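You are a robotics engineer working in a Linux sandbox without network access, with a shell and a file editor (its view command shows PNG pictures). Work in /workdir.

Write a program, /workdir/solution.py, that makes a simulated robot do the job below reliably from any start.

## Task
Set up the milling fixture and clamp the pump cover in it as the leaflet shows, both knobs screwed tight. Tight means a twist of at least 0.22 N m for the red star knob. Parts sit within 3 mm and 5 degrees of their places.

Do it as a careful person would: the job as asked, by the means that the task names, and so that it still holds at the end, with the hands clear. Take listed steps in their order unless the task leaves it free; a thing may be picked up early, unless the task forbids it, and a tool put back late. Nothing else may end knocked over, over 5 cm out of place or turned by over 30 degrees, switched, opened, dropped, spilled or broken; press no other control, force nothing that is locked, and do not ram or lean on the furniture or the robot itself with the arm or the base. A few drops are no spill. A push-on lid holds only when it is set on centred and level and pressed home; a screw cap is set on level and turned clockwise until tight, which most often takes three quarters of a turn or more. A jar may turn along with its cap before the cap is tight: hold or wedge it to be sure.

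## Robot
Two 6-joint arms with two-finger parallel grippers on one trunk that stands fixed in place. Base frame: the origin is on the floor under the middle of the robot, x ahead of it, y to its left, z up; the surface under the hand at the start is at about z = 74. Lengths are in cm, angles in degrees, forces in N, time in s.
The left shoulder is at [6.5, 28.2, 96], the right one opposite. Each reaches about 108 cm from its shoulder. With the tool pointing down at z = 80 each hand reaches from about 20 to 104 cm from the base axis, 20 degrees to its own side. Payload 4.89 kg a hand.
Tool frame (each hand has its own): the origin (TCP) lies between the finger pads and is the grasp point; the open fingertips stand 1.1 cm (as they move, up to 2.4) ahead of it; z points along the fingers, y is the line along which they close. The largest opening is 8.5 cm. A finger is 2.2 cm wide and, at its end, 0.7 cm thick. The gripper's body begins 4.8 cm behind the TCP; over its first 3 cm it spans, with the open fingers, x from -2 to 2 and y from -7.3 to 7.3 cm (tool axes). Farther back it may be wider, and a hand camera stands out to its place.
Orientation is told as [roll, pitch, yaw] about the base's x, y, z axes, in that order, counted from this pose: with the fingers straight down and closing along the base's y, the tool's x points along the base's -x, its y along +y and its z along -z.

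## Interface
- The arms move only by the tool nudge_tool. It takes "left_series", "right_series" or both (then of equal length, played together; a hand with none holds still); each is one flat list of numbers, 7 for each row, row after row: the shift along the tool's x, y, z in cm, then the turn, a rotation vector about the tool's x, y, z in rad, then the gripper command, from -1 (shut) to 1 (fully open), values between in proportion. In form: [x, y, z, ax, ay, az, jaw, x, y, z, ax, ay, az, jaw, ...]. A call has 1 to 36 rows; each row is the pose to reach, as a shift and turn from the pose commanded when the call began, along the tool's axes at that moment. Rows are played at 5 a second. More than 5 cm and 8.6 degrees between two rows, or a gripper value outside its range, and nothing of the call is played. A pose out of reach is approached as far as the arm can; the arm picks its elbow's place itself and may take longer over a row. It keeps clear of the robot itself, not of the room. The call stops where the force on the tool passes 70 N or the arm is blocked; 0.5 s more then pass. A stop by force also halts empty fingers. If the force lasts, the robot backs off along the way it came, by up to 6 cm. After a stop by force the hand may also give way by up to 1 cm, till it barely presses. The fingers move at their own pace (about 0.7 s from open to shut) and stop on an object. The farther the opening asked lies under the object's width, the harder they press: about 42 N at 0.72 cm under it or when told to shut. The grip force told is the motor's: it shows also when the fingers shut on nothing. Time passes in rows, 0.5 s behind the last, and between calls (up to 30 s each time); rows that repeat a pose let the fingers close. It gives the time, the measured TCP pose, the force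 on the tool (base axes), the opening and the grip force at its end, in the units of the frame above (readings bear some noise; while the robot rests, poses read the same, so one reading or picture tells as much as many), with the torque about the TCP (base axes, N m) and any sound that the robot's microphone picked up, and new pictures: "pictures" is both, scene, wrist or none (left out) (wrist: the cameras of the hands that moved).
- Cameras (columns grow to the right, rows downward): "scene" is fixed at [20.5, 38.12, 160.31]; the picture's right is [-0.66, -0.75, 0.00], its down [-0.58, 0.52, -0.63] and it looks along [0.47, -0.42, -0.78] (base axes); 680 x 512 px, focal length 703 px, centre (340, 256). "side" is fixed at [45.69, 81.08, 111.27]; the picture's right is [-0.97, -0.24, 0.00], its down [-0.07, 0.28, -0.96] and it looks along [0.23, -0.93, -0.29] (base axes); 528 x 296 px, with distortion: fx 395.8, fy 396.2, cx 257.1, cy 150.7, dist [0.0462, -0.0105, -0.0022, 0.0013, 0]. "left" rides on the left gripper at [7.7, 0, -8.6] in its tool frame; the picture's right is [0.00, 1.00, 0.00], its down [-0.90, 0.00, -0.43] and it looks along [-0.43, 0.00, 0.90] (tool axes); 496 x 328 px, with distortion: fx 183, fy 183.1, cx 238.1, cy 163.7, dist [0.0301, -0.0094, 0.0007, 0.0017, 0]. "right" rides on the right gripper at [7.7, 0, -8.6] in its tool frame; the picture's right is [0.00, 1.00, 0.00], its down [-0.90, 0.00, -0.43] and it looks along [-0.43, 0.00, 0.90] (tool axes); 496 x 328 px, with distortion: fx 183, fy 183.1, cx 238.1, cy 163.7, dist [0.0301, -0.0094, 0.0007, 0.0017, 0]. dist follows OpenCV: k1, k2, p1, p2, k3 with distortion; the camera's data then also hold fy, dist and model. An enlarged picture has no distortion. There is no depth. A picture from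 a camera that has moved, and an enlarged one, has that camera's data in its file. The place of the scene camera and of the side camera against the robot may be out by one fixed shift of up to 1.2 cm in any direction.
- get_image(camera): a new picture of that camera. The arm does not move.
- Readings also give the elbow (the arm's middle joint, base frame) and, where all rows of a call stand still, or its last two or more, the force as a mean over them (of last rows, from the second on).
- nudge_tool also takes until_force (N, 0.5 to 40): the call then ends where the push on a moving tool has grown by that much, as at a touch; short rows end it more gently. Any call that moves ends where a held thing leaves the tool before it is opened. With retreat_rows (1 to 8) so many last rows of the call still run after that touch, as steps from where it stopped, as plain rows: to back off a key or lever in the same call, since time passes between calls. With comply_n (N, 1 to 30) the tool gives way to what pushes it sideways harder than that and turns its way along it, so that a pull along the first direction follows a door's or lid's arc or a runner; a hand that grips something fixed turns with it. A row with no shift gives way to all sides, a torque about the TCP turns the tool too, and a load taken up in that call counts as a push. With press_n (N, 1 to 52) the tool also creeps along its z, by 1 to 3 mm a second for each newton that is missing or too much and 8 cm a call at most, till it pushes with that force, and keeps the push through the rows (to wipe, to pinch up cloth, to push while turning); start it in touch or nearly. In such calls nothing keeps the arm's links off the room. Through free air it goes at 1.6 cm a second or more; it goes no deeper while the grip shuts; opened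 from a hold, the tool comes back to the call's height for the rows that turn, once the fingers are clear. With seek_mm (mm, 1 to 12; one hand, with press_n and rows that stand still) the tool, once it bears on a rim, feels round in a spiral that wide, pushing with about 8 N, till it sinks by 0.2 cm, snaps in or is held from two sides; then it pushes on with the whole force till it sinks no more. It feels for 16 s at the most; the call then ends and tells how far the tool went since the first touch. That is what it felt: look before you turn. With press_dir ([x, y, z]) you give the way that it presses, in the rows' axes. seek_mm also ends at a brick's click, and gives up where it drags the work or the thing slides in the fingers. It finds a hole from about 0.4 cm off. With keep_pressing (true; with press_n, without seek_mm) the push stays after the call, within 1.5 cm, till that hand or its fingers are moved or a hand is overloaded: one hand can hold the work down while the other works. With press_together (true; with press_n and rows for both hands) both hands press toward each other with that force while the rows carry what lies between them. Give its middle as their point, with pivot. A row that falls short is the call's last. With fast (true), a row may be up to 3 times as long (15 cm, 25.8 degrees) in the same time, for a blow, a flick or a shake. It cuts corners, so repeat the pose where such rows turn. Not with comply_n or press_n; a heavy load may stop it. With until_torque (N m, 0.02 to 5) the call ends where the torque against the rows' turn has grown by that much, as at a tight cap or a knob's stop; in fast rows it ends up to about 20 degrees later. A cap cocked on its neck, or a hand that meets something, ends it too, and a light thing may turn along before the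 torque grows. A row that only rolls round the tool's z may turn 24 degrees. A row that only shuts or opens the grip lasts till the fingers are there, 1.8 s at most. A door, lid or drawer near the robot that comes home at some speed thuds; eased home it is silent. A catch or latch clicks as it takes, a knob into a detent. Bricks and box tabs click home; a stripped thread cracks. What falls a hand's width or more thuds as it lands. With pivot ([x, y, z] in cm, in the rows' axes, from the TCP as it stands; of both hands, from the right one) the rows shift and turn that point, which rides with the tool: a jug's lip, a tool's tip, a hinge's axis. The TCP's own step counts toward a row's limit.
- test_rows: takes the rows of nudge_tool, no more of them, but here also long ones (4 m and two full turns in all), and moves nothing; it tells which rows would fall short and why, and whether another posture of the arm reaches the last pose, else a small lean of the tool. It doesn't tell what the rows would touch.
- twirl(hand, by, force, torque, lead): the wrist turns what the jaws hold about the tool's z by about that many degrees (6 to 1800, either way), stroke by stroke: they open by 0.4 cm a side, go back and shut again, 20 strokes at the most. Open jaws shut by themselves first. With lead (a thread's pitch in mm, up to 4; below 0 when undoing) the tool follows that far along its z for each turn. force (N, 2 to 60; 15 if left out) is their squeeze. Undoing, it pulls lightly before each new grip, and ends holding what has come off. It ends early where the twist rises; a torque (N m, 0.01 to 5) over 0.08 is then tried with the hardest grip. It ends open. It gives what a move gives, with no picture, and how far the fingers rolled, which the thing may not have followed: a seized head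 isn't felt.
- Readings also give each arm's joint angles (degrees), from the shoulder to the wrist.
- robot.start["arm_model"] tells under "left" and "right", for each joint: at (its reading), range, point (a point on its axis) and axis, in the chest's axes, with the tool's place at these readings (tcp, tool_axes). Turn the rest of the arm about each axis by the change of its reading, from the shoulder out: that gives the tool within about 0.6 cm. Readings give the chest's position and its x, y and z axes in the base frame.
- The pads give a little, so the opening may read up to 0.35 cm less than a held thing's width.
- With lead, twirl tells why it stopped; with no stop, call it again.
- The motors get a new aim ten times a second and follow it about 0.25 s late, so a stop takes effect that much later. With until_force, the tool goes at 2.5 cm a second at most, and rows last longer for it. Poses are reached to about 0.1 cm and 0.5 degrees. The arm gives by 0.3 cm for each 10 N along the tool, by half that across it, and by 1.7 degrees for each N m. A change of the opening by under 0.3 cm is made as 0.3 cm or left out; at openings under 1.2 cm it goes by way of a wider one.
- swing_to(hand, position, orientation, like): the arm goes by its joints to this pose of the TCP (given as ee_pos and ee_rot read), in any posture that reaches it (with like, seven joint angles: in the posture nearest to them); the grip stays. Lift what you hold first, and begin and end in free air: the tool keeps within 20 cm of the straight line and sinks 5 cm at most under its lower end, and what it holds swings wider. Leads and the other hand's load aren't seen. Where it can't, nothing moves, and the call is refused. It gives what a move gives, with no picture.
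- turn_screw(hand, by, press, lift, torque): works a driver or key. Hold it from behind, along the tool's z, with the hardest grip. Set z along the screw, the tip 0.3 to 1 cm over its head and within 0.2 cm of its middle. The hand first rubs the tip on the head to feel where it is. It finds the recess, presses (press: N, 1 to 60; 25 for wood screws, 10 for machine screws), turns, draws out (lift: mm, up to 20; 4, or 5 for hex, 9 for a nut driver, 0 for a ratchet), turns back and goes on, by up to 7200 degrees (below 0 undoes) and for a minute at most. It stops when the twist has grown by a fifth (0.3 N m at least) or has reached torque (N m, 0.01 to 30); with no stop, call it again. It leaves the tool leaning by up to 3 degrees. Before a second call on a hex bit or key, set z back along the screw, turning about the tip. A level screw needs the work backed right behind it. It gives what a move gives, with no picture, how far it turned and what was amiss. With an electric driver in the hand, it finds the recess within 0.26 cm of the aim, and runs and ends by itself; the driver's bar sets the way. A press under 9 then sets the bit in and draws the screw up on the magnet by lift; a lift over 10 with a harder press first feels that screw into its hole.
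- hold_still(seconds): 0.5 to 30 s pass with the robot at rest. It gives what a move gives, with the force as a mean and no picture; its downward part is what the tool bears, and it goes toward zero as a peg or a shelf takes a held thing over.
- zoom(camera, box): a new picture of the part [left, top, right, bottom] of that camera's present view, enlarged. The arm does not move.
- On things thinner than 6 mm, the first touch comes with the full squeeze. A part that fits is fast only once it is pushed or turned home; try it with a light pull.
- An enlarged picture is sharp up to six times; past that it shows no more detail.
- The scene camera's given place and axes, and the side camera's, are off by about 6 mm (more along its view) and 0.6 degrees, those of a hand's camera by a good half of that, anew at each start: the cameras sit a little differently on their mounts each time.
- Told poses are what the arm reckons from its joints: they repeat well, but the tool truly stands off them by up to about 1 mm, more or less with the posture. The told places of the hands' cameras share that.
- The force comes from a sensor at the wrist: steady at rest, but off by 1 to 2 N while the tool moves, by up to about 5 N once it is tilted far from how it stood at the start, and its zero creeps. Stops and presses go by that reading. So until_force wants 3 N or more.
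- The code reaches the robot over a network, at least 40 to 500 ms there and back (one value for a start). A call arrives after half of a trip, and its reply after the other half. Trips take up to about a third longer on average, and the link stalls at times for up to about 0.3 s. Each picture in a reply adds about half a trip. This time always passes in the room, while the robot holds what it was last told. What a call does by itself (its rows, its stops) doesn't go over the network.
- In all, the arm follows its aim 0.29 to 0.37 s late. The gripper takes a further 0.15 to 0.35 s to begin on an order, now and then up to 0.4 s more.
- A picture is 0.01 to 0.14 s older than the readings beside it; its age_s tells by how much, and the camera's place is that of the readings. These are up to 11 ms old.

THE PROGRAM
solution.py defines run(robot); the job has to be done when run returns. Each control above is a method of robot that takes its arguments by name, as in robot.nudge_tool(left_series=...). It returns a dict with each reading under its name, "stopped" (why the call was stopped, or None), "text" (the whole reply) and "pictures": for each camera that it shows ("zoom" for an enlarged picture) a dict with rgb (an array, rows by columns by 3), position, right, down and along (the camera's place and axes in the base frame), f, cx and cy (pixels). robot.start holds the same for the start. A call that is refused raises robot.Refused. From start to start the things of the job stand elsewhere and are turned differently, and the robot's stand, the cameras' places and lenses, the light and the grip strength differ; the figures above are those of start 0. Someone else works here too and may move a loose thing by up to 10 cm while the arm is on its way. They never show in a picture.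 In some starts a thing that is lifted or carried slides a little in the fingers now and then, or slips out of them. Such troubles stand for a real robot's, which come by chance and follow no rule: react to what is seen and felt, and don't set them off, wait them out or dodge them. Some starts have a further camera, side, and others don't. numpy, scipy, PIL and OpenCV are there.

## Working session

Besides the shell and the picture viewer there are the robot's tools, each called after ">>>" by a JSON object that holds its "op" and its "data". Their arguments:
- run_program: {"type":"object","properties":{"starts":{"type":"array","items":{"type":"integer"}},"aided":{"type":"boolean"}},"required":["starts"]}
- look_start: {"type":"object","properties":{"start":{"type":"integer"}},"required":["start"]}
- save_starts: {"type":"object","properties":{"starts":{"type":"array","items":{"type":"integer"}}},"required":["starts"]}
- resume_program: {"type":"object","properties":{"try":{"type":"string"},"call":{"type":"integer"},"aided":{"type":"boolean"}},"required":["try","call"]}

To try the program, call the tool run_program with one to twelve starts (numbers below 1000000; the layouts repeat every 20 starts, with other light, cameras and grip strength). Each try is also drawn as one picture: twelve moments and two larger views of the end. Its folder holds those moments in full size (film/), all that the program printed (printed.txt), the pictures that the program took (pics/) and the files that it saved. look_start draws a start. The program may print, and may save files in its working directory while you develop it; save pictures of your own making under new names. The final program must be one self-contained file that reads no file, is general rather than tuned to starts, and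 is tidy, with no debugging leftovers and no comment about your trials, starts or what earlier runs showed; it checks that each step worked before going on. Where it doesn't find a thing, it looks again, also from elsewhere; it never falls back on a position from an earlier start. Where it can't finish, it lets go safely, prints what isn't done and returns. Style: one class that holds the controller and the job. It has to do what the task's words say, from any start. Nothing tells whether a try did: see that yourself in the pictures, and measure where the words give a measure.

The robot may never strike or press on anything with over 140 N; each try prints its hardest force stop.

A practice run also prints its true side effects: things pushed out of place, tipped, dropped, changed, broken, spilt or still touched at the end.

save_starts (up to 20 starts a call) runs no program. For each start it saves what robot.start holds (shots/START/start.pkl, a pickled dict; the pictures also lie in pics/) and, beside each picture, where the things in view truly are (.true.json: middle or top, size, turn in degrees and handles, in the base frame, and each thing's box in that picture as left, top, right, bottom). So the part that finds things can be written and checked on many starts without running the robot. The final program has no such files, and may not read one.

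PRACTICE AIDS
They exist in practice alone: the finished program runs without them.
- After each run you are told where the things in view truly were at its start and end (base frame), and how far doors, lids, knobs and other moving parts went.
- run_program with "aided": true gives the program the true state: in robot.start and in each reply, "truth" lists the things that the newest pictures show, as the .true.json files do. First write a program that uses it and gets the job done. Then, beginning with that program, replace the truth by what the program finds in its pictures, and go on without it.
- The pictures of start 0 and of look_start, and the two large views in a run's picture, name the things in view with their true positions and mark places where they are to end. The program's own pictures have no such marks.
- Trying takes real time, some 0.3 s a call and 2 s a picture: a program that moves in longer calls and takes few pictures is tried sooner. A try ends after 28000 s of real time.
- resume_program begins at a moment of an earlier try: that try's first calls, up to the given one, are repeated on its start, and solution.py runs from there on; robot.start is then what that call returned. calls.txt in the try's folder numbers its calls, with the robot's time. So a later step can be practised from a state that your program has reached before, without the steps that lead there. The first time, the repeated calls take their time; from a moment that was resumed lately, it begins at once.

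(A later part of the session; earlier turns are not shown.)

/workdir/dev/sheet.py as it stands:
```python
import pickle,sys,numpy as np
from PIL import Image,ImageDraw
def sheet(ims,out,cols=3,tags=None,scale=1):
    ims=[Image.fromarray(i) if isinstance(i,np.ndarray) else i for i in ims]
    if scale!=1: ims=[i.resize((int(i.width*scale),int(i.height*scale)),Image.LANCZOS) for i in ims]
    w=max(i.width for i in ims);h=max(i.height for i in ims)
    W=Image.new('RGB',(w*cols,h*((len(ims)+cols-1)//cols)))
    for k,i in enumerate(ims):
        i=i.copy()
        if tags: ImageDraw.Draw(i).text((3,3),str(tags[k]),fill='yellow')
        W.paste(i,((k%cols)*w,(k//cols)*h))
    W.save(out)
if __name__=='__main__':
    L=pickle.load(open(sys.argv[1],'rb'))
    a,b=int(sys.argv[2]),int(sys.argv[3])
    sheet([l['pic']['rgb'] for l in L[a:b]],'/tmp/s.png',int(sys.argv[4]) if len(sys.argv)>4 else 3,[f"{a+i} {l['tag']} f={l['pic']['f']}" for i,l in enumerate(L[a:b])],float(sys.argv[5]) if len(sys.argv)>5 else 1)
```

```bash
cd /workdir; cat src/e_room.py; sed -n 1,330p src/f_job.py
```

```text
# ---------------------------------------------------------------- the hand and the room round it

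HANDS = {"left": 1, "right": -1}
DOWN = np.diag([-1.0, 1.0, -1.0, 1.0])
HAND_BOXES = np.array([(-2, 2, -7.3, 7.3, -9.9, -4.3), (-5.3, 3.8, -3.8, 3.8, -20, -8.2),
                       (3.8, 8.7, -1.4, 1.4, -11.6, -8.2), (8.7, 9.7, -1.4, 1.4, -11.6, -9.2)])
MAP_CORNER, MAP_CELL, MAP_SIZE = np.array([10.0, -85.0]), 0.2, (600, 850)
GAPS = (0.15, 0.4, 0.8, 1.5)
STEEPEST = 55


def tool_pose(position, angles):
    """The tool's pose from its position and its roll, pitch and yaw."""
    return frame(Rotation.from_euler("xyz", angles, degrees=True).as_matrix(), position) @ DOWN


def bearing(hand, position):
    """The direction from the shoulder to this place; the wrist's range lies evenly about it."""
    return math.degrees(math.atan2(position[1] - 28.2 * HANDS[hand], position[0] - 6.5))


def tool_angles(hand, tool):
    """Roll, pitch and yaw, with the yaw in the wrist's range."""
    roll, pitch, yaw = Rotation.from_matrix((tool @ DOWN)[:3, :3]).as_euler("xyz", degrees=True)
    middle = bearing(hand, tool[:3, 3])
    return np.array([roll, pitch, middle + wrap(yaw - middle)])


def wrist_turn(hand, tool):
    return abs(tool_angles(hand, tool)[2] - bearing(hand, tool[:3, 3]))


def lean_of(tool):
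    return 180 - tilt_of(tool)


def line_of(hand, start, goal, stride):
    """Poses from the start to the goal, a row apart."""
    a, b = (np.r_[pose[:3, 3], tool_angles(hand, pose)] for pose in (start, goal))
    count = math.ceil(max(np.linalg.norm((b - a)[:3]) / stride, np.abs(b - a)[3:].sum() / 8, 1))
    return [tool_pose(between[:3], between[3:]) for between in np.linspace(a, b, count + 1)[1:]]


def fingertip(opening):
    """How far the fingertips stand ahead of the TCP."""
    return float(np.interp(opening, (0, 1.8, 2.4, 3.5, 5, 6, 8.5), (2.38, 2.42, 2.38, 2.28, 2.05, 1.87, 1.08)))


def finger_boxes(opening):
    """Rows of (x0, x1, y0, y1, z0, z1) in the tool's frame: tip, finger and knuckle, of each side."""
    y, z = opening / 2, fingertip(opening)
    side = np.array([(-1.1, 1.1, y, y + 0.7, z - 0.65, z), (-1.1, 1.1, y, y + 1.35, z - 4.2, z - 0.65),
                     (-1.45, 1.45, y + 0.1, y + 3.4, -4.8, z - 4.0)])
    return np.r_[side, side[:, [0, 1, 3, 2, 4, 5]] * (1, 1, -1, -1, 1, 1)]


def box_points(box, spacing):
    """Points all over the faces of a box."""
    bounds = np.reshape(box, (3, 2))
    grid = np.meshgrid(*[np.linspace(a, b, math.ceil((b - a) / spacing) + 1) for a, b in bounds])
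    points = np.stack(grid, -1).reshape(-1, 3)
    return points[(points[:, :, None] == bounds).any((1, 2))]


@functools.lru_cache(maxsize=None)
def gripper_points(opening):
    return np.concatenate([box_points(box, 0.55) for box in finger_boxes(opening)]
                          + [box_points(box, 1.0) for box in HAND_BOXES])


def arm_points(hand, tool, opening):
    """Points on the gripper and the wrist; all but the fingers' are lowered, for a margin."""
    local = gripper_points(round(opening, 1))
    gripper = apply(tool, local) - np.outer(local[:, 2] < -2.5, (0, 0, 0.5))
    wrist = apply(tool, (0, 0, -24.2))
    across = turn("z", bearing(hand, wrist))[:3, 1]
    inner = wrist + 10 * unit(np.cross(across, tool[:3, 2]))
    middles = np.array([wrist, inner, inner + 6 * HANDS[hand] * across, inner + 13 * HANDS[hand] * across])
    return np.r_[gripper, (middles[:, None] + np.r_[circle(6, -3, count=24), circle(3, -6, count=12)]).reshape(-1, 3)]


def cells(points):
    index = np.round((points[..., :2] - MAP_CORNER) / MAP_CELL).astype(int)
    return np.clip(index[..., 0], 0, MAP_SIZE[0] - 1), np.clip(index[..., 1], 0, MAP_SIZE[1] - 1)


def height_map(ground, things):
    """The ground with each (kind, pose) on it; a solid counts up to its top all over its footprint."""
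    heights = ground.copy()
    solids = [apply(pose, corners) for kind, pose in things for corners in kind.solids]
    for corners in sorted(solids, key=lambda c: c[:, 2].max()):
        footprint = cv2.convexHull(np.stack(cells(corners)[::-1], 1).astype(np.int32))
        cv2.fillConvexPoly(heights, footprint, float(corners[:, 2].max()))
    return np.maximum(heights, ground)


def widened(heights, gap):
    size = 2 * math.ceil(gap / MAP_CELL) + 1
    return cv2.dilate(heights, cv2.getStructuringElement(cv2.MORPH_ELLIPSE, (size, size)))


def clearance(room, points):
    """The widest of GAPS that the points keep sideways from all that reaches their height, or 0."""
    index = cells(points)
    return max((gap for gap in GAPS if (points[:, 2] - room[gap][index]).min() > 0.06), default=0)



# ---------------------------------------------------------------- grips

def make_grip(kind, hold, width, pitch, cost, purpose):
    """hold: the part's pose in the tool's frame. pitch: the tool's pitch for setting the part down.

    purpose: to "fit" the part straight away, to "turn" it toward upright, or just to "move" it.
    """
    return SimpleNamespace(kind=kind, hold=hold, width=width, pitch=pitch, cost=cost, purpose=purpose)


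def hold_on(kind, spin, lean, inset, aside=0.0, along=0.0):
    """A part's pose in the tool's frame. The fingers close square to its z, leaning about that line."""
    x, z = kind.grip
    return inverse(shift(x + along, 0, z) @ turn("z", spin) @ turn("y", lean) @ DOWN
                   @ shift(-aside, 0, inset - fingertip(kind.width)))


def level_spin(kind, pose):
    """For a round thing, the spin at which the fingers close along a level line."""
    return 0 if kind.period else math.degrees(math.atan2(pose[2, 1], pose[2, 0]))


def laid_down(grip):
    """The tool's pose that brings the part down to the origin, or as near as the hand lets it."""
    tool, local = tool_pose(0, (0, grip.pitch, 0)), gripper_points(round(grip.width, 1))
    hand = (apply(tool, local)[:, 2] - 0.8 * (local[:, 2] < -2.5)).min() - 0.12
    part = apply(tool @ grip.hold, grip.kind.corners)[:, 2].min()
    return shift(*-apply(tool @ grip.hold, grip.kind.centre)[:2], -min(part, hand)) @ tool


def fitting_grips(kind, pose):
    spins = {0: range(0, 360, 15), 72: range(18, 378, 36), 360: (0, 180)}[kind.period]
    places = (0, 1.2, -1.2, 2.2) if kind.period == 360 else (0,)
    for spin, along, less, lean in itertools.product(spins, places, (0, 0.2), (0, 12, -12)):
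        if tilt_of(pose) < 35 and kind.inset - less > 0.2 and (lean == 0 or kind.grip[1] > 1):
            hold = hold_on(kind, spin + level_spin(kind, pose), lean, kind.inset - less - abs(lean) / 50, 0, along)
            yield make_grip(kind, hold, kind.width, lean, 0.2 * abs(along) + 2 * less + abs(lean) / 20, "fit")


def turning_grips(kind, pose):
    """Grips in which the wrist can stand a fallen part up, or bring an upturned one half the way."""
    spins = {0: range(0, 360, 30), 72: range(0, 360, 18), 360: (0, 180)}[kind.period]
    for spin, lean in itertools.product(np.add(spins, level_spin(kind, pose)), range(-180, 180, 5)):
        tool = pose @ turn("z", spin) @ turn("y", lean) @ DOWN
        pitch = min((wrap(lean - 90), wrap(lean + 90)), key=abs) if tilt_of(pose) > 125 else lean
        if tilt_of(pose) < 10 or abs(tool[2, 1]) > 0.25 or max(lean_of(tool), abs(pitch)) > STEEPEST + 1:
            continue
        for inset, aside in itertools.product((0.3, 0.55, 0.8), (0, 0.6, -0.6)):
            cost = 2 + 0.6 * (0.8 - inset) + 0.2 * abs(aside) + 3 * abs(tool[2, 1])
            grip = make_grip(kind, hold_on(kind, spin, lean, inset, aside), kind.width, pitch, cost, "turn")
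            laid = laid_down(grip) @ grip.hold
            may_sink = 1.2 if kind.height < 2 and pitch == lean else 0.6 if kind.period < 360 and pitch != lean else 0
            nose_down = kind is STRAP and laid[2, 0] > 0.5
            if apply(laid, kind.corners)[:, 2].min() < may_sink + 0.01 and not nose_down:
                yield grip


def moving_grips(kind, pose):
    """Grips on any two opposite sides of a part, to lift it out of a tight place."""
    points, middle = apply(pose, kind.points), apply(pose, kind.centre)
    low, high = points[:, 2].min() + 0.2, points[:, 2].max() - 0.6
    if kind.period < 360 and abs(pose[2, 2]) > 0.98:
        yaws = range(0, 180, 15)
    else:
        axes = pose[:3, :3].T if kind.period == 360 else [pose[:3, 2], unit(np.cross(pose[:3, 2], (0, 0, 1)))]
        yaws = [math.degrees(math.atan2(-axis[0], axis[1])) for axis in axes if abs(axis[2]) < 0.2]
    tips = {max(z, low) for z in (low, middle[2] - 0.5, high - 0.6, high)}
    for yaw, flip, pitch, tip in itertools.product(yaws, (0, 180), (0, 20, -20), tips):
        for aside in np.arange(-int(kind.radius / 0.4), int(kind.radius / 0.4) + 1) * 0.4:
            between = tool_pose((*middle[:2], tip), (0, pitch, yaw + flip)) @ shift(aside, 0, 0)
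            x, y, z = apply(inverse(between), points).T
            firm, near = (y[(np.abs(x) < 1.1 + margin) & (z < margin)] for margin in (-0.35, 0.25))
            if len(firm) > 5 and z.min() > -6 and 0.7 < np.ptp(firm) < 7.5 and np.ptp(near) < np.ptp(firm) + 0.15:
                tool = between @ shift(0, (firm.min() + firm.max()) / 2, -fingertip(np.ptp(firm)))
                cost = 5 + 0.3 * abs(aside) + 0.5 / np.ptp(firm) + 0.3 * abs(tip - middle[2] + 0.6)
                yield make_grip(kind, inverse(tool) @ pose, float(np.ptp(firm)), pitch, cost, "move")

# ---------------------------------------------------------------- the controller and the job

class FixtureJob:
    """Works through the leaflet with one hand at a time. A try that goes wrong raises RuntimeError."""

    TRIES = 12
    TIGHT = 0.42
    PITCH = 0.125

    def __init__(self, robot):
        self.robot, self.state = robot, robot.start
        pictures = robot.start["pictures"]
        self.lens = {hand: pictures[hand] for hand in HANDS}
        self.hue = {hand: table_hue(pictures[hand]["rgb"]) for hand in HANDS}
        self.mounts = {hand: [inverse(self.tool(hand)) @ self.told_camera(pictures[hand])] for hand in HANDS}
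        self.mount_error = {hand: np.eye(4) for hand in HANDS}
        self.aim = {hand: self.tool(hand) for hand in HANDS}
        self.readings = {hand: 1 for hand in HANDS}
        self.opening = {hand: 8.5 for hand in HANDS}
        self.hand = "left"
        self.held = None
        self.last_seen = None
        self.table = 74.0
        self.plates = {}
        self.green = np.zeros(MAP_SIZE, bool)
        self.ground = np.full(MAP_SIZE, self.table, np.float32)
        self.loose, self.fitted = [], []

    # ------------------------------------------------------------ moving

    @property
    def plate(self):
        """The plate's pose as the working arm reckons it."""
        return self.plates.get(self.hand, next(iter(self.plates.values())))

    def reading(self, name):
        return np.array(self.state[f"{self.hand}_{name}"], float)

    def width(self):
        return float(self.reading("gripper_width"))

    def tool(self, hand=None):
        hand = hand or self.hand
        return tool_pose(self.state[f"{hand}_ee_pos"], self.state[f"{hand}_ee_rot"])

    def series(self, poses):
        """The poses as rows for the working hand."""
        rows, before = [], np.zeros(3)
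        for pose in poses:
            change = inverse(self.aim[self.hand]) @ pose
            vector = Rotation.from_matrix(change[:3, :3]).as_rotvec()
            before = min(vector, vector - 2 * np.pi * unit(vector), key=lambda v: np.linalg.norm(v - before))
            rows += [*change[:3, 3], *before, self.opening[self.hand] / 4.25 - 1]
        return {f"{self.hand}_series": [float(value) for value in rows]}

    def play(self, poses, settle=2, **stops):
        """Go through the poses; tells whether one of the stops ended the move."""
        poses = [*poses, *[poses[-1]] * settle]
        for first in range(0, len(poses), 36):
            rows = poses[first:first + 36]
            self.state = self.robot.nudge_tool(**self.series(rows), **stops)
            stopped = self.state["stopped"]
            miss = self.follow_aim(rows[-1], bool(stopped) or "press_n" in stops)
            if self.held and ("left the tool" in (stopped or "") or self.width() < self.held.width - 0.6):
                lost, self.held, self.last_seen = self.held.kind, None, self.tool()[:3, 3]
                raise RuntimeError(f"the {lost.name} slipped out of the fingers")
            if not stops and (stopped or miss > 1.5):
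                raise RuntimeError(f"the {self.hand} arm did not get through: {stopped}")
            if stopped:
                return True
        return False

    def follow_aim(self, goal, touched):
        """Keep track of the commanded pose, which rows count from; tells how far the tool is from the goal."""
        hand, reached = self.hand, self.tool()
        offset = np.r_[reached[:3, 3] - goal[:3, 3], Rotation.from_matrix((reached @ inverse(goal))[:3, :3]).as_rotvec()]
        if touched or np.linalg.norm(offset[:3]) > 0.15 or np.linalg.norm(offset[3:]) > 0.015:
            self.aim[hand], self.readings[hand] = reached, 0 if touched else 1
        elif np.abs(goal - self.aim[hand]).max() > 0.3:
            self.readings[hand] = min(self.readings[hand] + 1, 6)
            self.aim[hand] = twisted(goal, offset / self.readings[hand], goal[:3, 3])
        else:
            self.aim[hand] = goal
        return np.linalg.norm(offset[:3])

    def move(self, goal, stride=4.0, **more):
        return self.play(line_of(self.hand, self.aim[self.hand], goal, stride), **more)

    def rise(self, by, stride=2.0, **more):
        return self.move(shift(0, 0, by) @ self.aim[self.hand], stride, **more)

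    def fingers(self, opening):
        self.opening[self.hand] = opening
        self.play([self.aim[self.hand]], settle=1)

    def route(self, goal, room):
        """A way to the goal: straight up, across with the hand and its load clear of everything, and down."""
        start = self.aim[self.hand]
        opening = self.held.width if self.held else self.opening[self.hand]
        across = [start, *line_of(self.hand, start, goal, 2.0 if self.held else 3.0)]
        levels = []
        for pose in across:
            points = arm_points(self.hand, pose, opening)
            if self.held:
                points = np.r_[points, apply(pose @ self.held.hold, self.held.kind.points)]
            below = np.maximum(room[GAPS[-1]][cells(points)], self.table + 4)
            levels.append(pose[2, 3] + max((below + 1.3 - points[:, 2]).max(), 0))
        levels = maximum_filter1d(levels, 5)
        levels = np.minimum(np.maximum.accumulate(levels), np.maximum.accumulate(levels[::-1])[::-1])
        corners = [shift(0, 0, level - pose[2, 3]) @ pose for level, pose in zip(levels, across)]
        corners = [start, corners[0], *corners, corners[-1], goal]
        return [pose for a, b in zip(corners, corners[1:]) for pose in line_of(self.hand, a, b, 3.6)]

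    def reaches(self, *goals):
        poses = [self.aim[self.hand]]
        for goal in goals:
            way = line_of(self.hand, poses[-1], goal, 10)
            poses += way[::-1][::6][::-1]
        return "fall short" not in self.robot.test_rows(**self.series(poses[1:]))["text"]

    def travel(self, goal):
        self.play(self.route(goal, self.room()))

    def park(self):
        self.opening[self.hand] = 8.5
        self.travel(tool_pose((min(self.plate[0, 3] - 12, 50), 46 * HANDS[self.hand], self.table + 30), (0, 0, 0)))

    def use(self, hand):
        if hand != self.hand:
            self.park()
            self.hand = hand

    # ------------------------------------------------------------ seeing

    @staticmethod
    def told_camera(picture):
        return frame(np.stack([picture["right"], picture["down"], picture["along"]], 1), picture["position"])

    def mount(self):
        """The told pose of the working hand's camera in the tool's frame, as the mean of all readings."""
        poses = np.array(self.mounts[self.hand])
        return frame(Rotation.from_matrix(poses[:, :3, :3]).mean().as_matrix(), poses[:, :3, 3].mean(0))

    def fixed_things(self):
        if not self.plates:
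            return []
        return [(FIXTURE, self.plate), *[(done.kind, self.plate @ done.seat) for done in self.fitted]]

    def room(self, without=None):
        """Height maps of all that is known, each widened by one of GAPS."""
        things = self.fixed_things() + [(seen.kind, seen.pose) for seen in self.loose if seen is not without]
        heights = height_map(self.ground, things)
        return {gap: widened(heights, gap) for gap in GAPS}

    def look(self, point=None, span=None):
        """A view from the working hand: all of it, or so many cm from top to bottom round a point."""
        hand, lens = self.hand, self.lens[self.hand]
        size = np.array(lens["rgb"].shape[1::-1])
        box = (0, 0, *size)
        if point is not None:
            local = apply(inverse(self.tool() @ self.mount() @ self.mount_error[hand]), point)
            half = size / 2 * np.clip(span * lens["f"] / local[2] / size[1], 1 / 5, 1)
            middle = np.clip(lens["f"] * local[:2] / local[2] + (lens["cx"], lens["cy"]), half, size - half)
            box = (*middle - half, *middle + half)
        return self.view_of(self.robot.zoom(camera=hand, box=[int(round(edge)) for edge in box])["pictures"]["zoom"])

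    def view_of(self, picture):
        hand, rgb, told = self.hand, picture["rgb"], self.told_camera(picture)
        self.hue[hand] = table_hue(rgb, self.hue[hand])
        self.mounts[hand].append(inverse(self.tool()) @ told)
        view = SimpleNamespace(image=np.sqrt(rgb.astype(np.float32) / 255 + 0.02), f=picture["f"],
                               centre=np.array([picture["cx"], picture["cy"]]), camera=told @ self.mount_error[hand],
                               tool=told @ inverse(self.mount()), colours=colour_maps(rgb, self.hue[hand]))
        boxes = [*finger_boxes(self.width()), HAND_BOXES[0]]
        gripper = [apply(view.tool, block(*box).reshape(-1, 3)) for box in boxes]
        view.fingers = grown(paint(view, gripper), view.f / (100 if hand in self.plates else 25))
        view.blockers = [ConvexHull(corners).equations for corners in gripper[:6]]
        view.open = {colour: ~view.fingers for colour in view.colours}
        view.backdrop = np.zeros_like(view.fingers)
        if hand in self.plates:
            self.rule_out_fixture(view)
        return view

    def rule_out_fixture(self, view):
        """Mark where the fixture and its fitted parts show colours that are no sign of a loose part."""
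        view.blockers += [ConvexHull(apply(pose, corners) - (0, 0, 0.1)).equations for kind, pose in self.fixed_things()
                          if kind.period == 360 for corners in kind.solids[:4]]
        margin = 0.3 * scale_at(view, self.plate[:3, 3])
        view.backdrop = grown(silhouette(view, FIXTURE, self.plate), margin)
        view.open["grey"] &= ~view.backdrop
        view.open["black"] &= ~view.backdrop | grown(silhouette(view, PLATE, self.plate), -margin)
        view.open["red"] &= ~grown(paint(view, [apply(self.plate, STRIPE)]), margin)
        for kind, pose in self.fixed_things()[1:]:
            covered = grown(silhouette(view, kind, pose), margin)
            view.backdrop |= covered
            for colour in (kind.colour, "grey", "black"):
                view.open[colour] &= ~covered

    @staticmethod
    def rule_out(view, seen):
        covered = grown(silhouette(view, seen.kind, seen.pose), 0.3 * scale_at(view, seen.middle))
        view.backdrop |= covered
        for colour in ("grey",) if seen.kind is STAND else view.open:
            view.open[colour] &= ~covered

    def levels_at(self, view, pixel):
        """The heights of the surfaces that a thing seen at this pixel may rest on."""
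        stands = [(seen.kind, seen.pose) for seen in self.loose if seen.kind is STAND]
        heights = height_map(np.full(MAP_SIZE, self.table, np.float32), self.fixed_things() + stands)
        below = [float(heights[cells(on_level(view, pixel, z))]) for z in self.table + np.arange(1, 10, 0.5)]
        return sorted({level for z, level in zip(self.table + np.arange(1, 10, 0.5), below) if 0 < z - level < 1.6})

    def identify(self, view, patch):
        """What a patch of the picture is: a sighting, or None. In a glare the washer looks white."""
        pixel = np.argwhere(patch).mean(0)[::-1]
        area = patch.sum() / scale_at(view, on_level(view, pixel, self.table + 2)) ** 2
        shown = {colour for colour, layer in view.colours.items() if layer[patch].mean() > 0.25}
        found = []
        for kind in KINDS:
            if kind.area[0] < area < kind.area[1] and (kind.colour in shown or kind is WASHER and "grey" in shown):
                for level in [self.table] if kind is STAND else self.levels_at(view, pixel):
                    seen = self.leaning(view, recognise(view, kind, pixel, level, 1.2 + 0.25 * math.sqrt(area)))
                    if outline(view, kind, seen.pose).share > 0.6:
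                        found.append(seen)
            if found and best_of(found).quality > 0.8:
                break
        return best_of(found) if found else None

    def leaning(self, view, seen):
        """The same thing with its tilt and height set free, if that suits clearly better."""
        if not 0.35 < seen.quality < 0.75:
            return seen
        pose = refine(view, seen.kind, refine(view, seen.kind, seen.pose, LOOSE, 0.5), LOOSE, 0.2)
        free = sighting(view, seen.kind, pose)
        sunk = apply(pose, seen.kind.corners)[:, 2].min() < self.table - 0.5
        return free if free.quality > seen.quality + 0.06 and not sunk else seen

    def scan(self, view):
        """Bring the list of loose things up to date with what the view shows."""
        known, doubtful = [], []
        for seen in self.loose:
            if outline(view, seen.kind, seen.pose).share < 0.85:
                (doubtful if seen.kind is LUMP else known).append(seen)
            elif seen.kind is not LUMP:
                again = sighting(view, seen.kind, refine(view, seen.kind, seen.pose, FLAT))
                if again.quality > 0.68:
                    known.append(again)
                elif view.colours["green"][silhouette(view, seen.kind, seen.pose)].mean() < 0.8:
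                    doubtful.append(seen)
        for seen in known:
            self.rule_out(view, seen)
        self.loose = known
        for seen in sorted(doubtful + self.new_things(view), key=lambda seen: -seen.quality):
            if all(np.linalg.norm((apply(other.pose, other.kind.points) - seen.middle)[:, :2], axis=1).min() > 1.3
                   for other in self.loose):
                self.loose.append(seen)

    def new_things(self, view):
        """Add the things that explain the view's coloured patches to the list; returns the patches left, as lumps."""
        scale = scale_at(view, on_level(view, np.array(view.fingers.shape[::-1]) / 2, self.table))
        border = grown(view.fingers, 2)
        border[[0, -1]] = border[:, [0, -1]] = True
        smooth = np.linalg.norm(edge_field(view.image), axis=2) < 0.5
        whole = np.ones_like(smooth)
        tried, left = [], []
        for colours, mask, least in ((["grey"], whole, 20), (["red"], whole, 0.7), (["blue"], whole, 0.7),
                                     (["yellow"], whole, 0.7), (["grey", "black"], whole, 0.7),
                                     (["black"], whole, 0.7), (["grey"], whole, 0.7), (["grey"], smooth, 0.7)):
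            while True:
                shown = mask & np.any([(view.colours[c] > 0.5) & view.open[c] for c in colours], axis=0)
                patch = largest_patch(grown(grown(shown, -0.15 * scale), 0.15 * scale))
                if patch.sum() < least * scale ** 2:
                    break
                around = grown(patch, 0.6 * scale) & ~grown(patch, 0.2 * scale)
                on_table = ((view.colours["green"] > 0.5) | view.backdrop)[around].mean() > 0.3
                fresh = all((patch & other).sum() < 0.8 * (patch | other).sum() for other in tried)
                tried.append(patch)
                seen = self.identify(view, patch) if fresh and on_table and not border[patch].any() else None
                if seen and seen.quality > 0.58:
                    self.loose.append(seen)
                    self.rule_out(view, seen)
                    if silhouette(view, seen.kind, seen.pose)[patch].mean() > 0.1:
                        continue
                elif seen and seen.kind.radius < 5:
                    left.append((shift(*seen.middle[:2], self.table), around))
                mask = mask & ~patch
        return [SimpleNamespace(kind=LUMP, pose=pose, quality=0, middle=apply(pose, LUMP.centre))
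                for pose, around in left if not view.backdrop[around].any()]

    def note_table(self, view):
        """Mark the cells in which the view shows bare table."""
        grid = np.stack(np.meshgrid(*map(np.arange, MAP_SIZE), indexing="ij"), -1)[::5, ::5] * MAP_CELL + MAP_CORNER
        pixels = project(view, np.dstack([grid, np.full(grid.shape[:2], self.table)])).astype(np.float32)
        bare = cv2.remap(view.colours["green"] * ~view.fingers, pixels, None, cv2.INTER_LINEAR) > 0.7
        self.green |= np.kron(bare, np.ones((5, 5), bool))

    def map_ground(self):
        """Take all that covers a wide stretch of table behind the fixture for a slope like the leaflet's."""
        covered = grown(grown(~self.green[::5, ::5], -5), 5)
        covered[:int(self.plate[0, 3] + 10 - MAP_CORNER[0])] = False
        rise = np.zeros(covered.shape, np.float32)
        for row in range(1, len(rise)):
            rise[row] = covered[row] * np.minimum(maximum_filter1d(rise[row - 1], 3) + 1.5, 28)
        self.ground = self.table + np.kron(rise, np.ones((5, 5), np.float32))

    # ------------------------------------------------------------ getting to know the room

    def find_fixture(self):
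        """Find the plate from high up, then each camera's error and each arm's reckoning of the plate."""
        height, plate, overviews = self.table + 34, None, []
        for self.hand in HANDS:
            self.rise(max(height - self.tool()[2, 3], 0), settle=0)
        for x in (58, 46, 70):
            for self.hand, side in HANDS.items():
                self.move(tool_pose((x, 26 * side, height), (0, 0, 0)))
            for self.hand in HANDS:
                overviews.append(self.look())
                plate = stripe_in(overviews[-1], self.table + PLATE_HEIGHT) if plate is None else plate
            if plate is not None:
                break
        else:
            raise RuntimeError("the fixture is not in sight")
        for self.hand, side in HANDS.items():
            self.move(tool_pose((min(plate[0, 3] - 12, 50), 46 * side, self.table + 30), (0, 0, 0)), settle=0)
        for self.hand in HANDS:
            plate = self.calibrate(plate)
            self.table = plate[2, 3] - PLATE_HEIGHT
            self.ground[:] = self.table
            self.park()
        self.last_seen = plate[:3, 3]
```

```bash
cd /workdir; sed -n 330,723p src/f_job.py
```

```text
        self.last_seen = plate[:3, 3]
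        for view in overviews:
            self.note_table(view)

    def calibrate(self, plate):
        """Look at the plate from several sides, for the camera's error and the plate's pose."""
        views = []
        for x, y, z, yaw, pitch in ((0, -3, 14, 90, 0), (-8, 0, 12, 180, 0), (7, 0, 12, 180, 0), (0, 0, 14, 90, 22),
                                    (8, 0, 12, 0, 0), (-7, 0, 12, 0, 0), (0, -6, 13, 90, -20)):
            self.move(plate @ tool_pose((x, y, z), (0, pitch, yaw)))
            view = self.look(apply(plate, (x / 2, 0, 0)), 20)
            seen = plate_in(view, plate, 3)
            if support(view, PLATE, seen.pose) > 0.8:
                views.append((view, seen.pose))
        if len(views) < 4:
            raise RuntimeError(f"the {self.hand} camera does not show the plate clearly")
        self.mount_error[self.hand], self.plates[self.hand], misfit = fit_camera(views, plate)
        if misfit > 0.8:
            raise RuntimeError(f"the {self.hand} camera's views of the plate do not agree")
        return self.plate

    def survey(self, yaw=0, height=30):
        """Look over the whole table, each hand on its side."""
        for hand in sorted(HANDS, key=lambda hand: hand != self.hand):
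            self.use(hand)
            self.opening[hand] = 8.5
            for x, y in ((0, 28), (-14, 42), (12, 38), (14, 13), (-14, 13)):
                spot = np.array([self.plate[0, 3] + x, y * HANDS[hand], self.table])
                self.travel(tool_pose(spot + (0, 0, height), (0, 0, yaw * HANDS[hand])))
                view = self.look(spot, 1.3 * height)
                self.note_table(view)
                self.scan(view)
        self.map_ground()

    def look_over(self, point):
        """Hover over a point, with the hand of its side, and scan its surroundings."""
        self.use("left" if point[1] > 0 else "right")
        self.opening[self.hand] = 8.5
        spot = np.array([point[0], point[1], self.table])
        above = tool_pose(spot + (0, 0, 19), (0, 0, 0))
        while not self.reaches(above) and np.linalg.norm(above[:2, 3] - spot[:2]) < 15:
            above = shift(*turn("z", bearing(self.hand, spot))[:3, 0] * -4) @ above
        self.travel(above)
        self.scan(self.look(spot, 27))

    # ------------------------------------------------------------ finding a part

    def sightings(self, kind):
        return [seen for seen in self.loose if seen.kind is kind]

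    def search(self, kind, wanted, near):
        """Look about, ever more widely, till so many parts of this kind are known."""
        def lumps():
            for lump in sorted(self.sightings(LUMP), key=lambda lump: np.linalg.norm(lump.middle - near))[:4]:
                yield functools.partial(self.look_over, lump.middle)

        for look in itertools.chain([lambda: self.look_over(near)], lumps(), [self.survey], lumps(),
                                    [lambda: self.survey(70, 24), lambda: self.survey(-70, 24)]):
            if len(self.sightings(kind)) >= wanted:
                return
            look()

    def inspect(self, seen):
        """A close look at a loose thing from where the hand is; returns its new sighting, or None."""
        self.loose = [other for other in self.loose if other is not seen]
        view = self.look(seen.middle, 2 * seen.kind.radius + 4)
        for other in self.loose:
            self.rule_out(view, other)
        pixel = project(view, seen.middle)
        found = [sighting(view, seen.kind, refine(view, seen.kind, seen.pose, FLAT))]
        found += [recognise(view, seen.kind, pixel, level, 1.5) for level in self.levels_at(view, pixel)]
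        best = self.leaning(view, best_of(found))
        if best.quality < 0.55:
            return None
        self.loose.append(best)
        return best

    def locate(self, todo):
        """Find the part to take next for this step, and leave the hand over it."""
        kind, seat = todo.kind, (self.plate @ todo.seat)[:3, 3]
        wanted = sum(later.kind is kind for later in LEAFLET[len(self.fitted):])

        def order(seen):
            on_fixture = (np.abs(apply(inverse(self.plate), seen.middle)[:2]) < (17, 9)).all()
            return np.linalg.norm(seen.middle - seat) - 100 * on_fixture - 60 * min(seen.quality, 0.7)

        self.search(kind, wanted, self.last_seen)
        if not self.sightings(kind):
            raise RuntimeError(f"no {kind.name} is in sight")
        self.last_seen = min(self.sightings(kind), key=order).middle
        self.look_over(self.last_seen)
        near = [seen for seen in self.sightings(kind) if np.linalg.norm(seen.middle - self.last_seen) < 6]
        seen = self.inspect(min(near, key=order)) if near else None
        if seen is None:
            raise RuntimeError(f"the {kind.name} is no longer where it was")
        return seen

    # ------------------------------------------------------------ taking a part

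    def choose_grip(self, seen, makers=(fitting_grips, turning_grips, moving_grips)):
        """The best grip that is clear of the room and within the arm's reach, or None."""
        room = self.room(without=seen)
        for maker in makers:
            found, tried = [], []
            for grip in maker(seen.kind, seen.pose):
                grip.tool = seen.pose @ inverse(grip.hold)
                lean, wrist = lean_of(grip.tool), wrist_turn(self.hand, grip.tool)
                gap = clearance(room, arm_points(self.hand, grip.tool, grip.width + 1))
                if gap and wrist < 155 and lean < STEEPEST + 1:
                    grip.cost += 0.3 / gap * (1 + lean / 30) + wrist / 300 + lean / 100
                    found.append(grip)
            for grip in sorted(found, key=lambda grip: grip.cost):
                if len(tried) < 8 and all(np.abs(grip.tool - tool)[:3, :3].max() > 0.2 for tool in tried):
                    tried.append(grip.tool)
                    if self.reaches(shift(0, 0, 8) @ grip.tool, grip.tool):
                        return grip
        return None

    def take(self, seen):
        """Grip a loose part, with the other hand if this one cannot."""
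        kind, grip = seen.kind, self.choose_grip(seen)
        if grip is None:
            self.use(next(hand for hand in HANDS if hand != self.hand))
            grip = self.choose_grip(seen)
        if grip is None:
            raise RuntimeError(f"the hands cannot get at the {kind.name}")
        self.opening[self.hand] = grip.width + 1
        lowest = apply(grip.tool, gripper_points(round(grip.width, 1)))[:, 2].min()
        self.travel(shift(0, 0, apply(seen.pose, kind.corners)[:, 2].max() + 1.5 - lowest) @ grip.tool)
        view = self.look(seen.middle, 2 * kind.radius + 2)
        now = self.leaning(view, sighting(view, kind, refine(view, kind, seen.pose, FLAT, 0.5)))
        tool = now.pose @ inverse(grip.hold)
        tool[2, 3] = max(tool[2, 3], grip.tool[2, 3])
        if now.quality < 0.55 or (np.abs(tool - grip.tool) > (0.3, 0.3, 0.3, 0.9)).any():
            raise RuntimeError(f"the {kind.name} is not as it was seen before")
        over = shift(0, 0, self.aim[self.hand][2, 3] - 0.5 - tool[2, 3]) @ tool
        way = line_of(self.hand, self.aim[self.hand], over, 0.4) + line_of(self.hand, over, tool, 0.45)
        if self.play(way, settle=1, until_force=7) and self.tool()[2, 3] > tool[2, 3] + 0.25:
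            raise RuntimeError(f"the fingers met something on their way to the {kind.name}")
        self.fingers(0)
        if abs(self.width() - grip.width + 0.05) > 0.4:
            raise RuntimeError(f"the fingers did not get hold of the {kind.name}")
        grip.hold, self.held = inverse(self.tool()) @ now.pose, grip
        self.loose = [other for other in self.loose if other is not seen]

    def held_pose(self):
        return self.tool() @ self.held.hold

    def check_hold(self):
        """See where the part sits in the fingers now, as it may have slid; tells whether it is plain to see."""
        kind, hold = self.held.kind, self.held.hold
        view = self.look(apply(self.held_pose(), kind.centre), 2 * kind.radius + 2.2)
        found = []
        for sunk in (0, 0.3, 0.6, 0.9, 1.2, 1.5):
            pose = refine(view, kind, shift(0, 0, -sunk) @ view.tool @ hold, (0.15, 0.06, 0.3, 0.3, 2, 1), 0.25,
                          view.tool[:3, :3])
            found.append((support(view, kind, pose) - 0.02 * sunk, pose))
        fit, pose = max(found, key=lambda pair: pair[0])
        if fit > 0.5:
            self.held.hold = inverse(view.tool) @ pose
        return fit > 0.5

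    # ------------------------------------------------------------ setting a part down on the table

    def free_spots(self):
        """Places on bare table with room to spare: near ones, and those easy to reach, first."""
        inland = grown(grown(self.green[::5, ::5], 4), -12)
        crowded = widened(self.room()[GAPS[-1]], self.held.kind.radius + 1.5)
        here, easy = self.tool()[:3, 3], np.array([58, 26 * HANDS[self.hand], self.table])
        spots = [np.array([x, y * HANDS[self.hand], self.table]) for x in range(30, 96, 3) for y in range(-9, 49, 3)]
        spots = [spot for spot in spots
                 if inland[tuple(np.array(cells(spot)) // 5)] and crowded[cells(spot)] < self.table + 0.1]
        return sorted(spots, key=lambda spot: np.linalg.norm(spot - here) + np.linalg.norm(spot - easy) ** 2 / 30)

    def put_down_pose(self):
        """A pose for setting the held part down where it can be taken anew."""
        room, laid, kind = self.room(), laid_down(self.held), self.held.kind
        tools = (shift(*spot) @ turn("z", bearing(self.hand, spot) + yaw) @ laid
                 for spot in self.free_spots() for yaw in (0, 60, -60, 120, -120, 150, -150))
        clear = (tool for tool in tools
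                 if clearance(room, arm_points(self.hand, tool, self.held.width + 1)) == GAPS[-1])
        second_best = None
        for tool in itertools.islice(clear, 40):
            if self.reaches(shift(0, 0, 8) @ tool, tool):
                second_best = tool if second_best is None else second_best
                if self.choose_grip(SimpleNamespace(kind=kind, pose=tool @ self.held.hold),
                                    (fitting_grips, turning_grips)):
                    return tool
        if second_best is None:
            raise RuntimeError(f"there is no free place for the {kind.name}")
        return second_best

    def set_down(self):
        kind, laid, tool = self.held.kind, laid_down(self.held), self.put_down_pose()
        self.travel(shift(0, 0, 2.5) @ tool)
        if self.check_hold():
            tool = tool @ inverse(laid) @ laid_down(self.held)
            self.move(shift(0, 0, 0.8) @ tool, 0.5, settle=1)
        self.move(shift(0, 0, -0.1) @ tool, 0.1, settle=0, until_force=3.5)
        self.last_seen = apply(self.held_pose(), kind.centre)
        self.loose.append(SimpleNamespace(kind=kind, pose=self.held_pose(), quality=0.7, middle=self.last_seen))
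        self.let_go(kind)

    def let_go(self, kind):
        self.held = None
        self.fingers(min(self.width() + 1, 8.5))
        self.rise(2 * kind.radius if kind.period < 360 else 4)

    # ------------------------------------------------------------ fitting a part

    def seat(self, todo):
        return self.plate @ todo.seat

    def tool_at(self, todo, yaw):
        """The tool's pose that has the held part on its seat; a round part is turned to suit the tool's yaw."""
        tool = self.seat(todo) @ inverse(self.held.hold)
        if todo.kind.period < 360:
            tool = self.seat(todo) @ turn("z", yaw - yaw_of(tool @ DOWN)) @ inverse(self.held.hold)
        return tool

    def height_over_seat(self, todo):
        return self.held_pose()[2, 3] - self.seat(todo)[2, 3]

    def working_yaw(self, todo):
        """A yaw that has the fingers close across the row of holes; for a knob, with room to turn it."""
        middle, now = bearing(self.hand, self.seat(todo)[:3, 3]), tool_angles(self.hand, self.tool())[2]
        yaws = [middle + wrap(yaw_of(self.plate) + flip - middle) for flip in (0, 180)]
        return max(yaws) if todo.kind is KNOB else min(yaws, key=lambda yaw: abs(yaw - now))

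    def bring(self, todo):
        """Carry the part to just over its place and line it up; returns the tool's pose that would seat it."""
        yaw, above = self.working_yaw(todo), shift(0, 0, todo.lead_in + 0.8)
        self.travel(shift(0, 0, 1.4) @ above @ self.tool_at(todo, yaw))
        if not self.check_hold():
            raise RuntimeError(f"the {todo.kind.name} sits badly in the fingers")
        tool = self.tool_at(todo, yaw)
        self.move(above @ tool, 0.6)
        return tool

    def insert(self, todo):
        """Lower the part onto its seat, feeling for the way in if it catches."""
        for _ in range(3):
            self.move(shift(0, 0, -0.12) @ self.bring(todo), 0.2, settle=0, until_force=6)
            for help_in in ({}, {"press_n": 13}, {"press_n": 13, "seek_mm": 3}):
                if help_in:
                    self.play([self.aim[self.hand]], settle=11, **help_in)
                if self.height_over_seat(todo) > 0.25:
                    self.check_hold()
                if self.height_over_seat(todo) <= 0.25:
                    return
            self.rise(2)
        raise RuntimeError(f"the {todo.name} does not go in")

    def on_seat(self, todo, risen=0.0):
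        """A sighting of the part on its seat, or at most so far above it, from where the hand is; else None."""
        kind, seat = todo.kind, self.seat(todo)
        view = self.look(apply(seat, kind.centre), 2 * kind.radius + 3)
        guesses = [shift(0, 0, z) @ seat @ turn("z", spin) for z in np.arange(0, risen + 0.1, 0.4)
                   for spin in (range(0, 72, 12) if kind is KNOB else (0,))]
        pose = max((refine(view, kind, guess, (0.15, 0.15, 0.15, 1, 1, 5), 0.25) for guess in guesses),
                   key=lambda pose: support(view, kind, pose))
        off = inverse(seat) @ pose
        good = (support(view, kind, pose) > 0.5 and math.hypot(*off[:2, 3]) < 0.3 and -0.3 < off[2, 3] < risen + 0.3
                and tilt_of(off) < 4 and (kind.period < 360 or abs(yaw_of(off)) < 4))
        return sighting(view, kind, pose) if good else None

    def revisit(self, todo):
        """Go back over the seat, to see whether the part has ended up on it."""
        self.opening[self.hand] = 8.5
        self.travel(tool_pose(self.seat(todo)[:3, 3] + (0, 0, todo.kind.height + 5), (0, 0, self.working_yaw(todo))))
        return self.on_seat(todo, todo.lead_in if todo.kind is KNOB else 0)

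    def roll(self, by, lead=0.0, **stops):
        """Turn the tool about its z, clockwise from above, sinking by the lead with each full turn."""
        angles = np.linspace(0, by, max(math.ceil(abs(by) / 23.5), 1) + 1)[1:]
        return self.play([self.aim[self.hand] @ turn("z", angle) @ shift(0, 0, lead * angle / 360) for angle in angles],
                         settle=0, **stops)

    def thread_takes(self):
        """Turn the held knob on its stud under a light push; a light pull then tells whether the thread took."""
        start, axis = self.aim[self.hand], (self.aim[self.hand] @ self.held.hold)[:3, 3]
        room = tool_angles(self.hand, start)[2] - bearing(self.hand, axis) + 160
        self.play([twisted(start, np.radians([0, 0, 0, 0, 0, -angle]), axis)
                   for angle in np.arange(8, min(room, 217), 8)], settle=0, press_n=6)
        return self.rise(1.8, 0.1, settle=0, until_force=12)

    def start_thread(self, todo):
        """Set the knob on its stud, unless it is there already, and get its thread to take."""
        if np.linalg.norm((self.held_pose() - self.seat(todo))[:2, 3]) < 0.5 and self.thread_takes():
            return
        for _ in range(3):
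            self.move(shift(0, 0, 0.4) @ self.bring(todo), 0.15, settle=0, until_force=4)
            if self.thread_takes():
                return
        raise RuntimeError(f"the thread of the {todo.name} does not take")

    def regrip(self, todo, ahead):
        """Open the fingers round the knob and roll back by half lobes, till the wrist can turn so far ahead."""
        self.fingers(KNOB.width + 1.2)
        place, yaw = self.seat(todo)[:3, 3], tool_angles(self.hand, self.aim[self.hand])[2]
        back = 36 * max(math.ceil((bearing(self.hand, place) + ahead - 160 - yaw) / 36), 0)
        self.roll(-back)
        height = KNOB.grip[1] - KNOB.inset + fingertip(KNOB.width) + 0.3
        self.move(tool_pose(place + (0, 0, height), (0, 0, yaw + back)), settle=0)

    def screw_down(self, todo):
        """Spin the knob down with a light grip, stroke by stroke, then tighten it with a hard one."""
        self.held = None
        for _ in range(14):
            self.regrip(todo, 288)
            self.fingers(KNOB.width - 0.35)
            if self.roll(288, self.PITCH, until_torque=0.12):
                break
        else:
            raise RuntimeError(f"the {todo.name} does not come down")
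        for _ in range(4):
            self.regrip(todo, 125)
            idle = self.reading("ft_torque")[2]
            self.fingers(0)
            for _ in range(25):
                self.roll(5)
                if self.reading("ft_torque")[2] - idle > self.TIGHT:
                    return
        raise RuntimeError(f"the {todo.name} does not get tight")

    # ------------------------------------------------------------ the job

    def attempt(self, todo, seen=None):
        """One try at a step; tells whether the part is fitted, or has only been stood up."""
        self.take(seen or self.locate(todo))
        if self.held.purpose != "fit":
            self.set_down()
            return False
        self.last_seen = self.seat(todo)[:3, 3]
        if todo.kind is KNOB:
            self.start_thread(todo)
            self.screw_down(todo)
        else:
            self.insert(todo)
        self.let_go(todo.kind)
        if not self.on_seat(todo):
            raise RuntimeError(f"the {todo.name} is not on its seat")
        return True

    def recover(self):
        """After a try that went wrong: put down what the hand holds, and draw it back."""
        if self.held:
            try:
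                self.set_down()
            except RuntimeError:
                if self.held:
                    raise
        self.fingers(min(self.width() + 1.2, 8.5))
        self.rise(max(self.table + 16 - self.tool()[2, 3], 0))

    def carry_out(self, todo):
        troubled = False
        for _ in range(self.TRIES):
            try:
                there = troubled and np.linalg.norm((self.last_seen - self.seat(todo)[:3, 3])[:2]) < 3
                seen, troubled = self.revisit(todo) if there else None, False
                if seen and todo.kind is not KNOB or self.attempt(todo, seen):
                    return
            except RuntimeError as trouble:
                print(f"Trying again: {trouble}.")
                self.recover()
                troubled = True
        raise RuntimeError(f"the {todo.name} could not be fitted")

    def stand_clear(self):
        """Let go of whatever is held, once it rests on something, and take both hands away."""
        if self.held:
            self.rise(self.table - self.tool()[2, 3], 0.4, until_force=5)
            self.let_go(self.held.kind)
        for self.hand in sorted(HANDS, key=lambda hand: hand != self.hand):
            self.rise(max(self.table + 20 - self.tool()[2, 3], 0), settle=0)
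            self.move(tool_pose((62, 30 * HANDS[self.hand], self.table + 34), (0, 0, 0)))

    def run(self):
        try:
            self.find_fixture()
            self.survey()
            for todo in LEAFLET:
                self.carry_out(todo)
                self.fitted.append(todo)
        except (RuntimeError, self.robot.Refused) as trouble:
            print(f"Stopped: {trouble}.")
            print("Not done:", ", ".join(later.name for later in LEAFLET[len(self.fitted):]))
        with contextlib.suppress(RuntimeError, self.robot.Refused):
            self.stand_clear()


def run(robot):
    FixtureJob(robot).run()
```

```bash
cd /workdir; cat dev/tail.py dev/sum.py dev/replay.py dev/ed.py
```

```text
# ================= DEV TAIL =================
import pickle as _pk, time as _time, traceback as _tb, os as _os
np.set_printoptions(precision=2, suppress=True, linewidth=200)
REPLAY = None  # (folder, calls)


def _strip(r):
    r = dict(r)
    r['pictures'] = {k: {a: (cv2.imencode('.png', b)[1] if a == 'rgb' else b) for a, b in v.items()} for k, v in (r.get('pictures') or {}).items()}
    return r


def _unstrip(r):
    r = dict(r)
    r['pictures'] = {k: {a: (cv2.imdecode(b, -1) if a == 'rgb' else b) for a, b in v.items()} for k, v in r['pictures'].items()}
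    return r


class _Proxy:
    def __init__(self, robot, tape=None, upto=0):
        self.r, self.tape, self.upto = robot, tape, upto
        self.Refused = robot.Refused if robot else type('Refused', (Exception,), {})
        self.start = _unstrip(tape[0][2]) if tape else robot.start
        self.log = [('start', {}, _strip(self.start))]
        self.t = 0
        self.n = 0

    def __getattr__(self, name):
        def call(**kw):
            self.n += 1
            if self.tape and self.n <= self.upto:
                nm, k0, r = self.tape[self.n]
                assert nm == name, (self.n, nm, name)
                for k in kw:
                    if k.endswith('series') or k == 'box':
                        if k not in k0 or len(k0[k]) != len(kw[k]) or np.abs(np.array(k0[k]) - kw[k]).max() > (2 if k == 'box' else .05):
                            print('   !! replay differs at', self.n, name)
                if isinstance(r, str):
                    self.log.append((name, kw, r))
                    raise self.Refused(r)
                r = _unstrip(r)
            else:
                if self.r is None:
                    raise SystemExit(f'end of tape at {self.n} {name}')
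                try:
                    r = getattr(self.r, name)(**kw)
                except self.Refused as e:
                    print('   REFUSED', name, e)
                    self.log.append((name, kw, str(e)))
                    raise
            self.log.append((name, kw, _strip(r)))
            self.t = r.get('t', self.t)
            if name == 'nudge_tool':
                h = 'left' if 'left_series' in kw else 'right'
                extra = {k: v for k, v in kw.items() if not k.endswith('series')}
                heard = [x for x in r['text'].split('\n') if x.startswith('heard')]
                if extra or r['stopped'] or heard:
                    print(f"      #{self.n} {extra} rows {len(kw[h + '_series']) // 7} pos {r[h + '_ee_pos']} F {r[h + '_wrist_force']} Tz {r[h + '_ft_torque'][2]} w {r[h + '_gripper_width']} {(r['stopped'] or '')[:90]} {heard or ''}")
            return r
        return call


def _d(x):
    if isinstance(x, SimpleNamespace):
        if hasattr(x, 'quality'):
            return f"<{x.kind.name} {x.middle} tilt {tilt_of(x.pose):.0f} yaw {yaw_of(x.pose):.0f} q {x.quality:.2f}>"
        if hasattr(x, 'purpose'):
            return f"<grip {x.purpose} at {x.tool[:3, 3]} lean {lean_of(x.tool):.0f} yaw {yaw_of(x.tool @ DOWN):.0f} pitch {x.pitch:.0f} w {x.width:.1f} cost {x.cost:.1f}>"
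        return getattr(x, 'name', 'ns')
    if isinstance(x, np.ndarray) and x.shape == (4, 4):
        return f"<{x[:3, 3]} tilt {tilt_of(x):.1f} yaw {yaw_of(x):.1f}>"
    return str(x)


def _trace(name, after=None, before=False):
    f = getattr(FixtureJob, name)

    def g(self, *a, **k):
        head = f"{name}({', '.join(_d(x) for x in a)})"
        if before:
            print(f"[{self.robot.t:.0f}s #{self.robot.n} {self.hand[0]}] {head} ...")
        r = f(self, *a, **k)
        if not before or after:
            print(f"  [{self.robot.t:.0f}s #{self.robot.n} {self.hand[0]}] {head} -> {_d(r)}", after(self, a, r) if after else '')
        return r
    setattr(FixtureJob, name, g)


for _n in ('attempt', 'recover', 'set_down', 'screw_down'):
    _trace(_n, before=True)
for _n in ('calibrate', 'inspect', 'put_down_pose', 'on_seat', 'thread_takes', 'look_over'):
    _trace(_n)
_trace('survey', lambda s, a, r: '\n      ' + '\n      '.join(_d(x) for x in s.loose))
_trace('check_hold', lambda s, a, r: _d(s.held.hold))
_trace('take', lambda s, a, r: _d(s.held))
_trace('insert', lambda s, a, r: f'height {s.height_over_seat(a[0]):.2f}')
_trace('screw_down', lambda s, a, r: f'Tz {s.reading("ft_torque")}')


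def run(robot):
    tape, upto = (_pk.load(open(f'/workdir/runs/{REPLAY[0]}/tape.pkl', 'rb')), REPLAY[1]) if REPLAY else (None, 0)
    p = _Proxy(robot, tape, upto)
    with open('log.txt', 'w') as f, contextlib.redirect_stdout(f):
        try:
            FixtureJob(p).run()
        except Exception:
            print(_tb.format_exc())
        finally:
            print('END t', p.t, 'calls', p.n, 'cpu', round(_time.process_time()))
            _pk.dump(p.log, open('tape.pkl', 'wb'))
import sys,glob,re,os
for d in sorted(glob.glob(f'/workdir/runs/{sys.argv[1]}_*'),key=lambda d:int(d.split('start')[1])):
    L=open(d+('/log.txt' if os.path.exists(d+'/log.txt') else '/printed.txt')).read().split('\n')
    rim=sum('press_n\': 13}' in l for l in L); seek=sum('seek_mm' in l for l in L)
    print('==',d.split('/')[-1],[l for l in L if l.startswith('END')],'press',rim,'seek',seek,'surveys',sum('survey(' in l for l in L))
    last=''
    for l in L:
        m=re.search(r'\[(\d+s #\d+ .)\]',l)
        if m: last=m.group(1)
        if l.startswith(('Trying','Stopped','Not done','Traceback')) or 'REFUSED' in l or 'passed its limit' in l or 'Error' in l or '!!' in l: print('   ',last,l[:150])
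        elif '<grip turn' in l or '<grip move' in l: print('   ',re.sub(r'-> None|yaw -?[0-9]+ ','',l)[2:170])
# usage: exec; J,P = replay('012_start5', 126) -> job state when call 127 is about to be made
import pickle,io,contextlib as _cl,sys
sys.path.insert(0,'/workdir/dev')
from sheet import sheet
def load_code(run=None):
    src=open(f'/workdir/runs/{run}/solution.py').read() if run else ''.join(open(f).read() for f in sorted(__import__('glob').glob('/workdir/src/[a-f]_*.py')))+open('/workdir/dev/tail.py').read()
    exec(compile(src,'sol','exec'),globals())
def replay(run,upto,quiet=True):
    tape=pickle.load(open(f'/workdir/runs/{run}/tape.pkl','rb'))
    P=_Proxy(None,tape,upto); J=FixtureJob(P); J.views=[]
    old=J.view_of
    def vo(pic):
        v=old(pic); v.rgb=pic['rgb']; v.n=P.n; J.views.append(v); del J.views[:-12]; return v
    J.view_of=vo
    try:
        with _cl.redirect_stdout(io.StringIO() if quiet else sys.stdout): J.run()
    except SystemExit as e: print(e)
    return J,P
def draw(view,items,k=1):
    im=cv2.resize(view.rgb,None,fx=k,fy=k,interpolation=cv2.INTER_CUBIC).copy()
    for kind,pose,*c in items:
        for p in outline(view,kind,pose).pixels: cv2.circle(im,tuple(int(v) for v in ((p+.5)*k-.5)*16),10,c[0] if c else (255,0,255),-1,cv2.LINE_AA,4)
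    return im
def pics(run,ns,out='/tmp/s.png',cols=3,scale=1):
    tape=pickle.load(open(f'/workdir/runs/{run}/tape.pkl','rb'))
    z=[(n,cv2.imdecode(t[2]['pictures']['zoom']['rgb'],-1)) for n,t in enumerate(tape) if t[0]=='zoom' and n in ns and not isinstance(t[2],str)]
    sheet([i for _,i in z],out,cols,[n for n,_ in z],scale)
class Ed:
    def __init__(self,p): self.p='/workdir/src/'+p; self.s=open(self.p).read()
    def sub(self,a,b,n=1):
        assert self.s.count(a)>=1,('missing',a)
        assert n==0 or self.s.count(a)==n,('count',self.s.count(a),a)
        self.s=self.s.replace(a,b); return self
    def between(self,a,b,new):
        assert self.s.count(a)==1,('count',self.s.count(a),a)
        i=self.s.index(a); j=self.s.index(b,i+1) if b else len(self.s)
        self.s=self.s[:i]+new+self.s[j:]; return self
    def save(self): open(self.p,'w').write(self.s)
```

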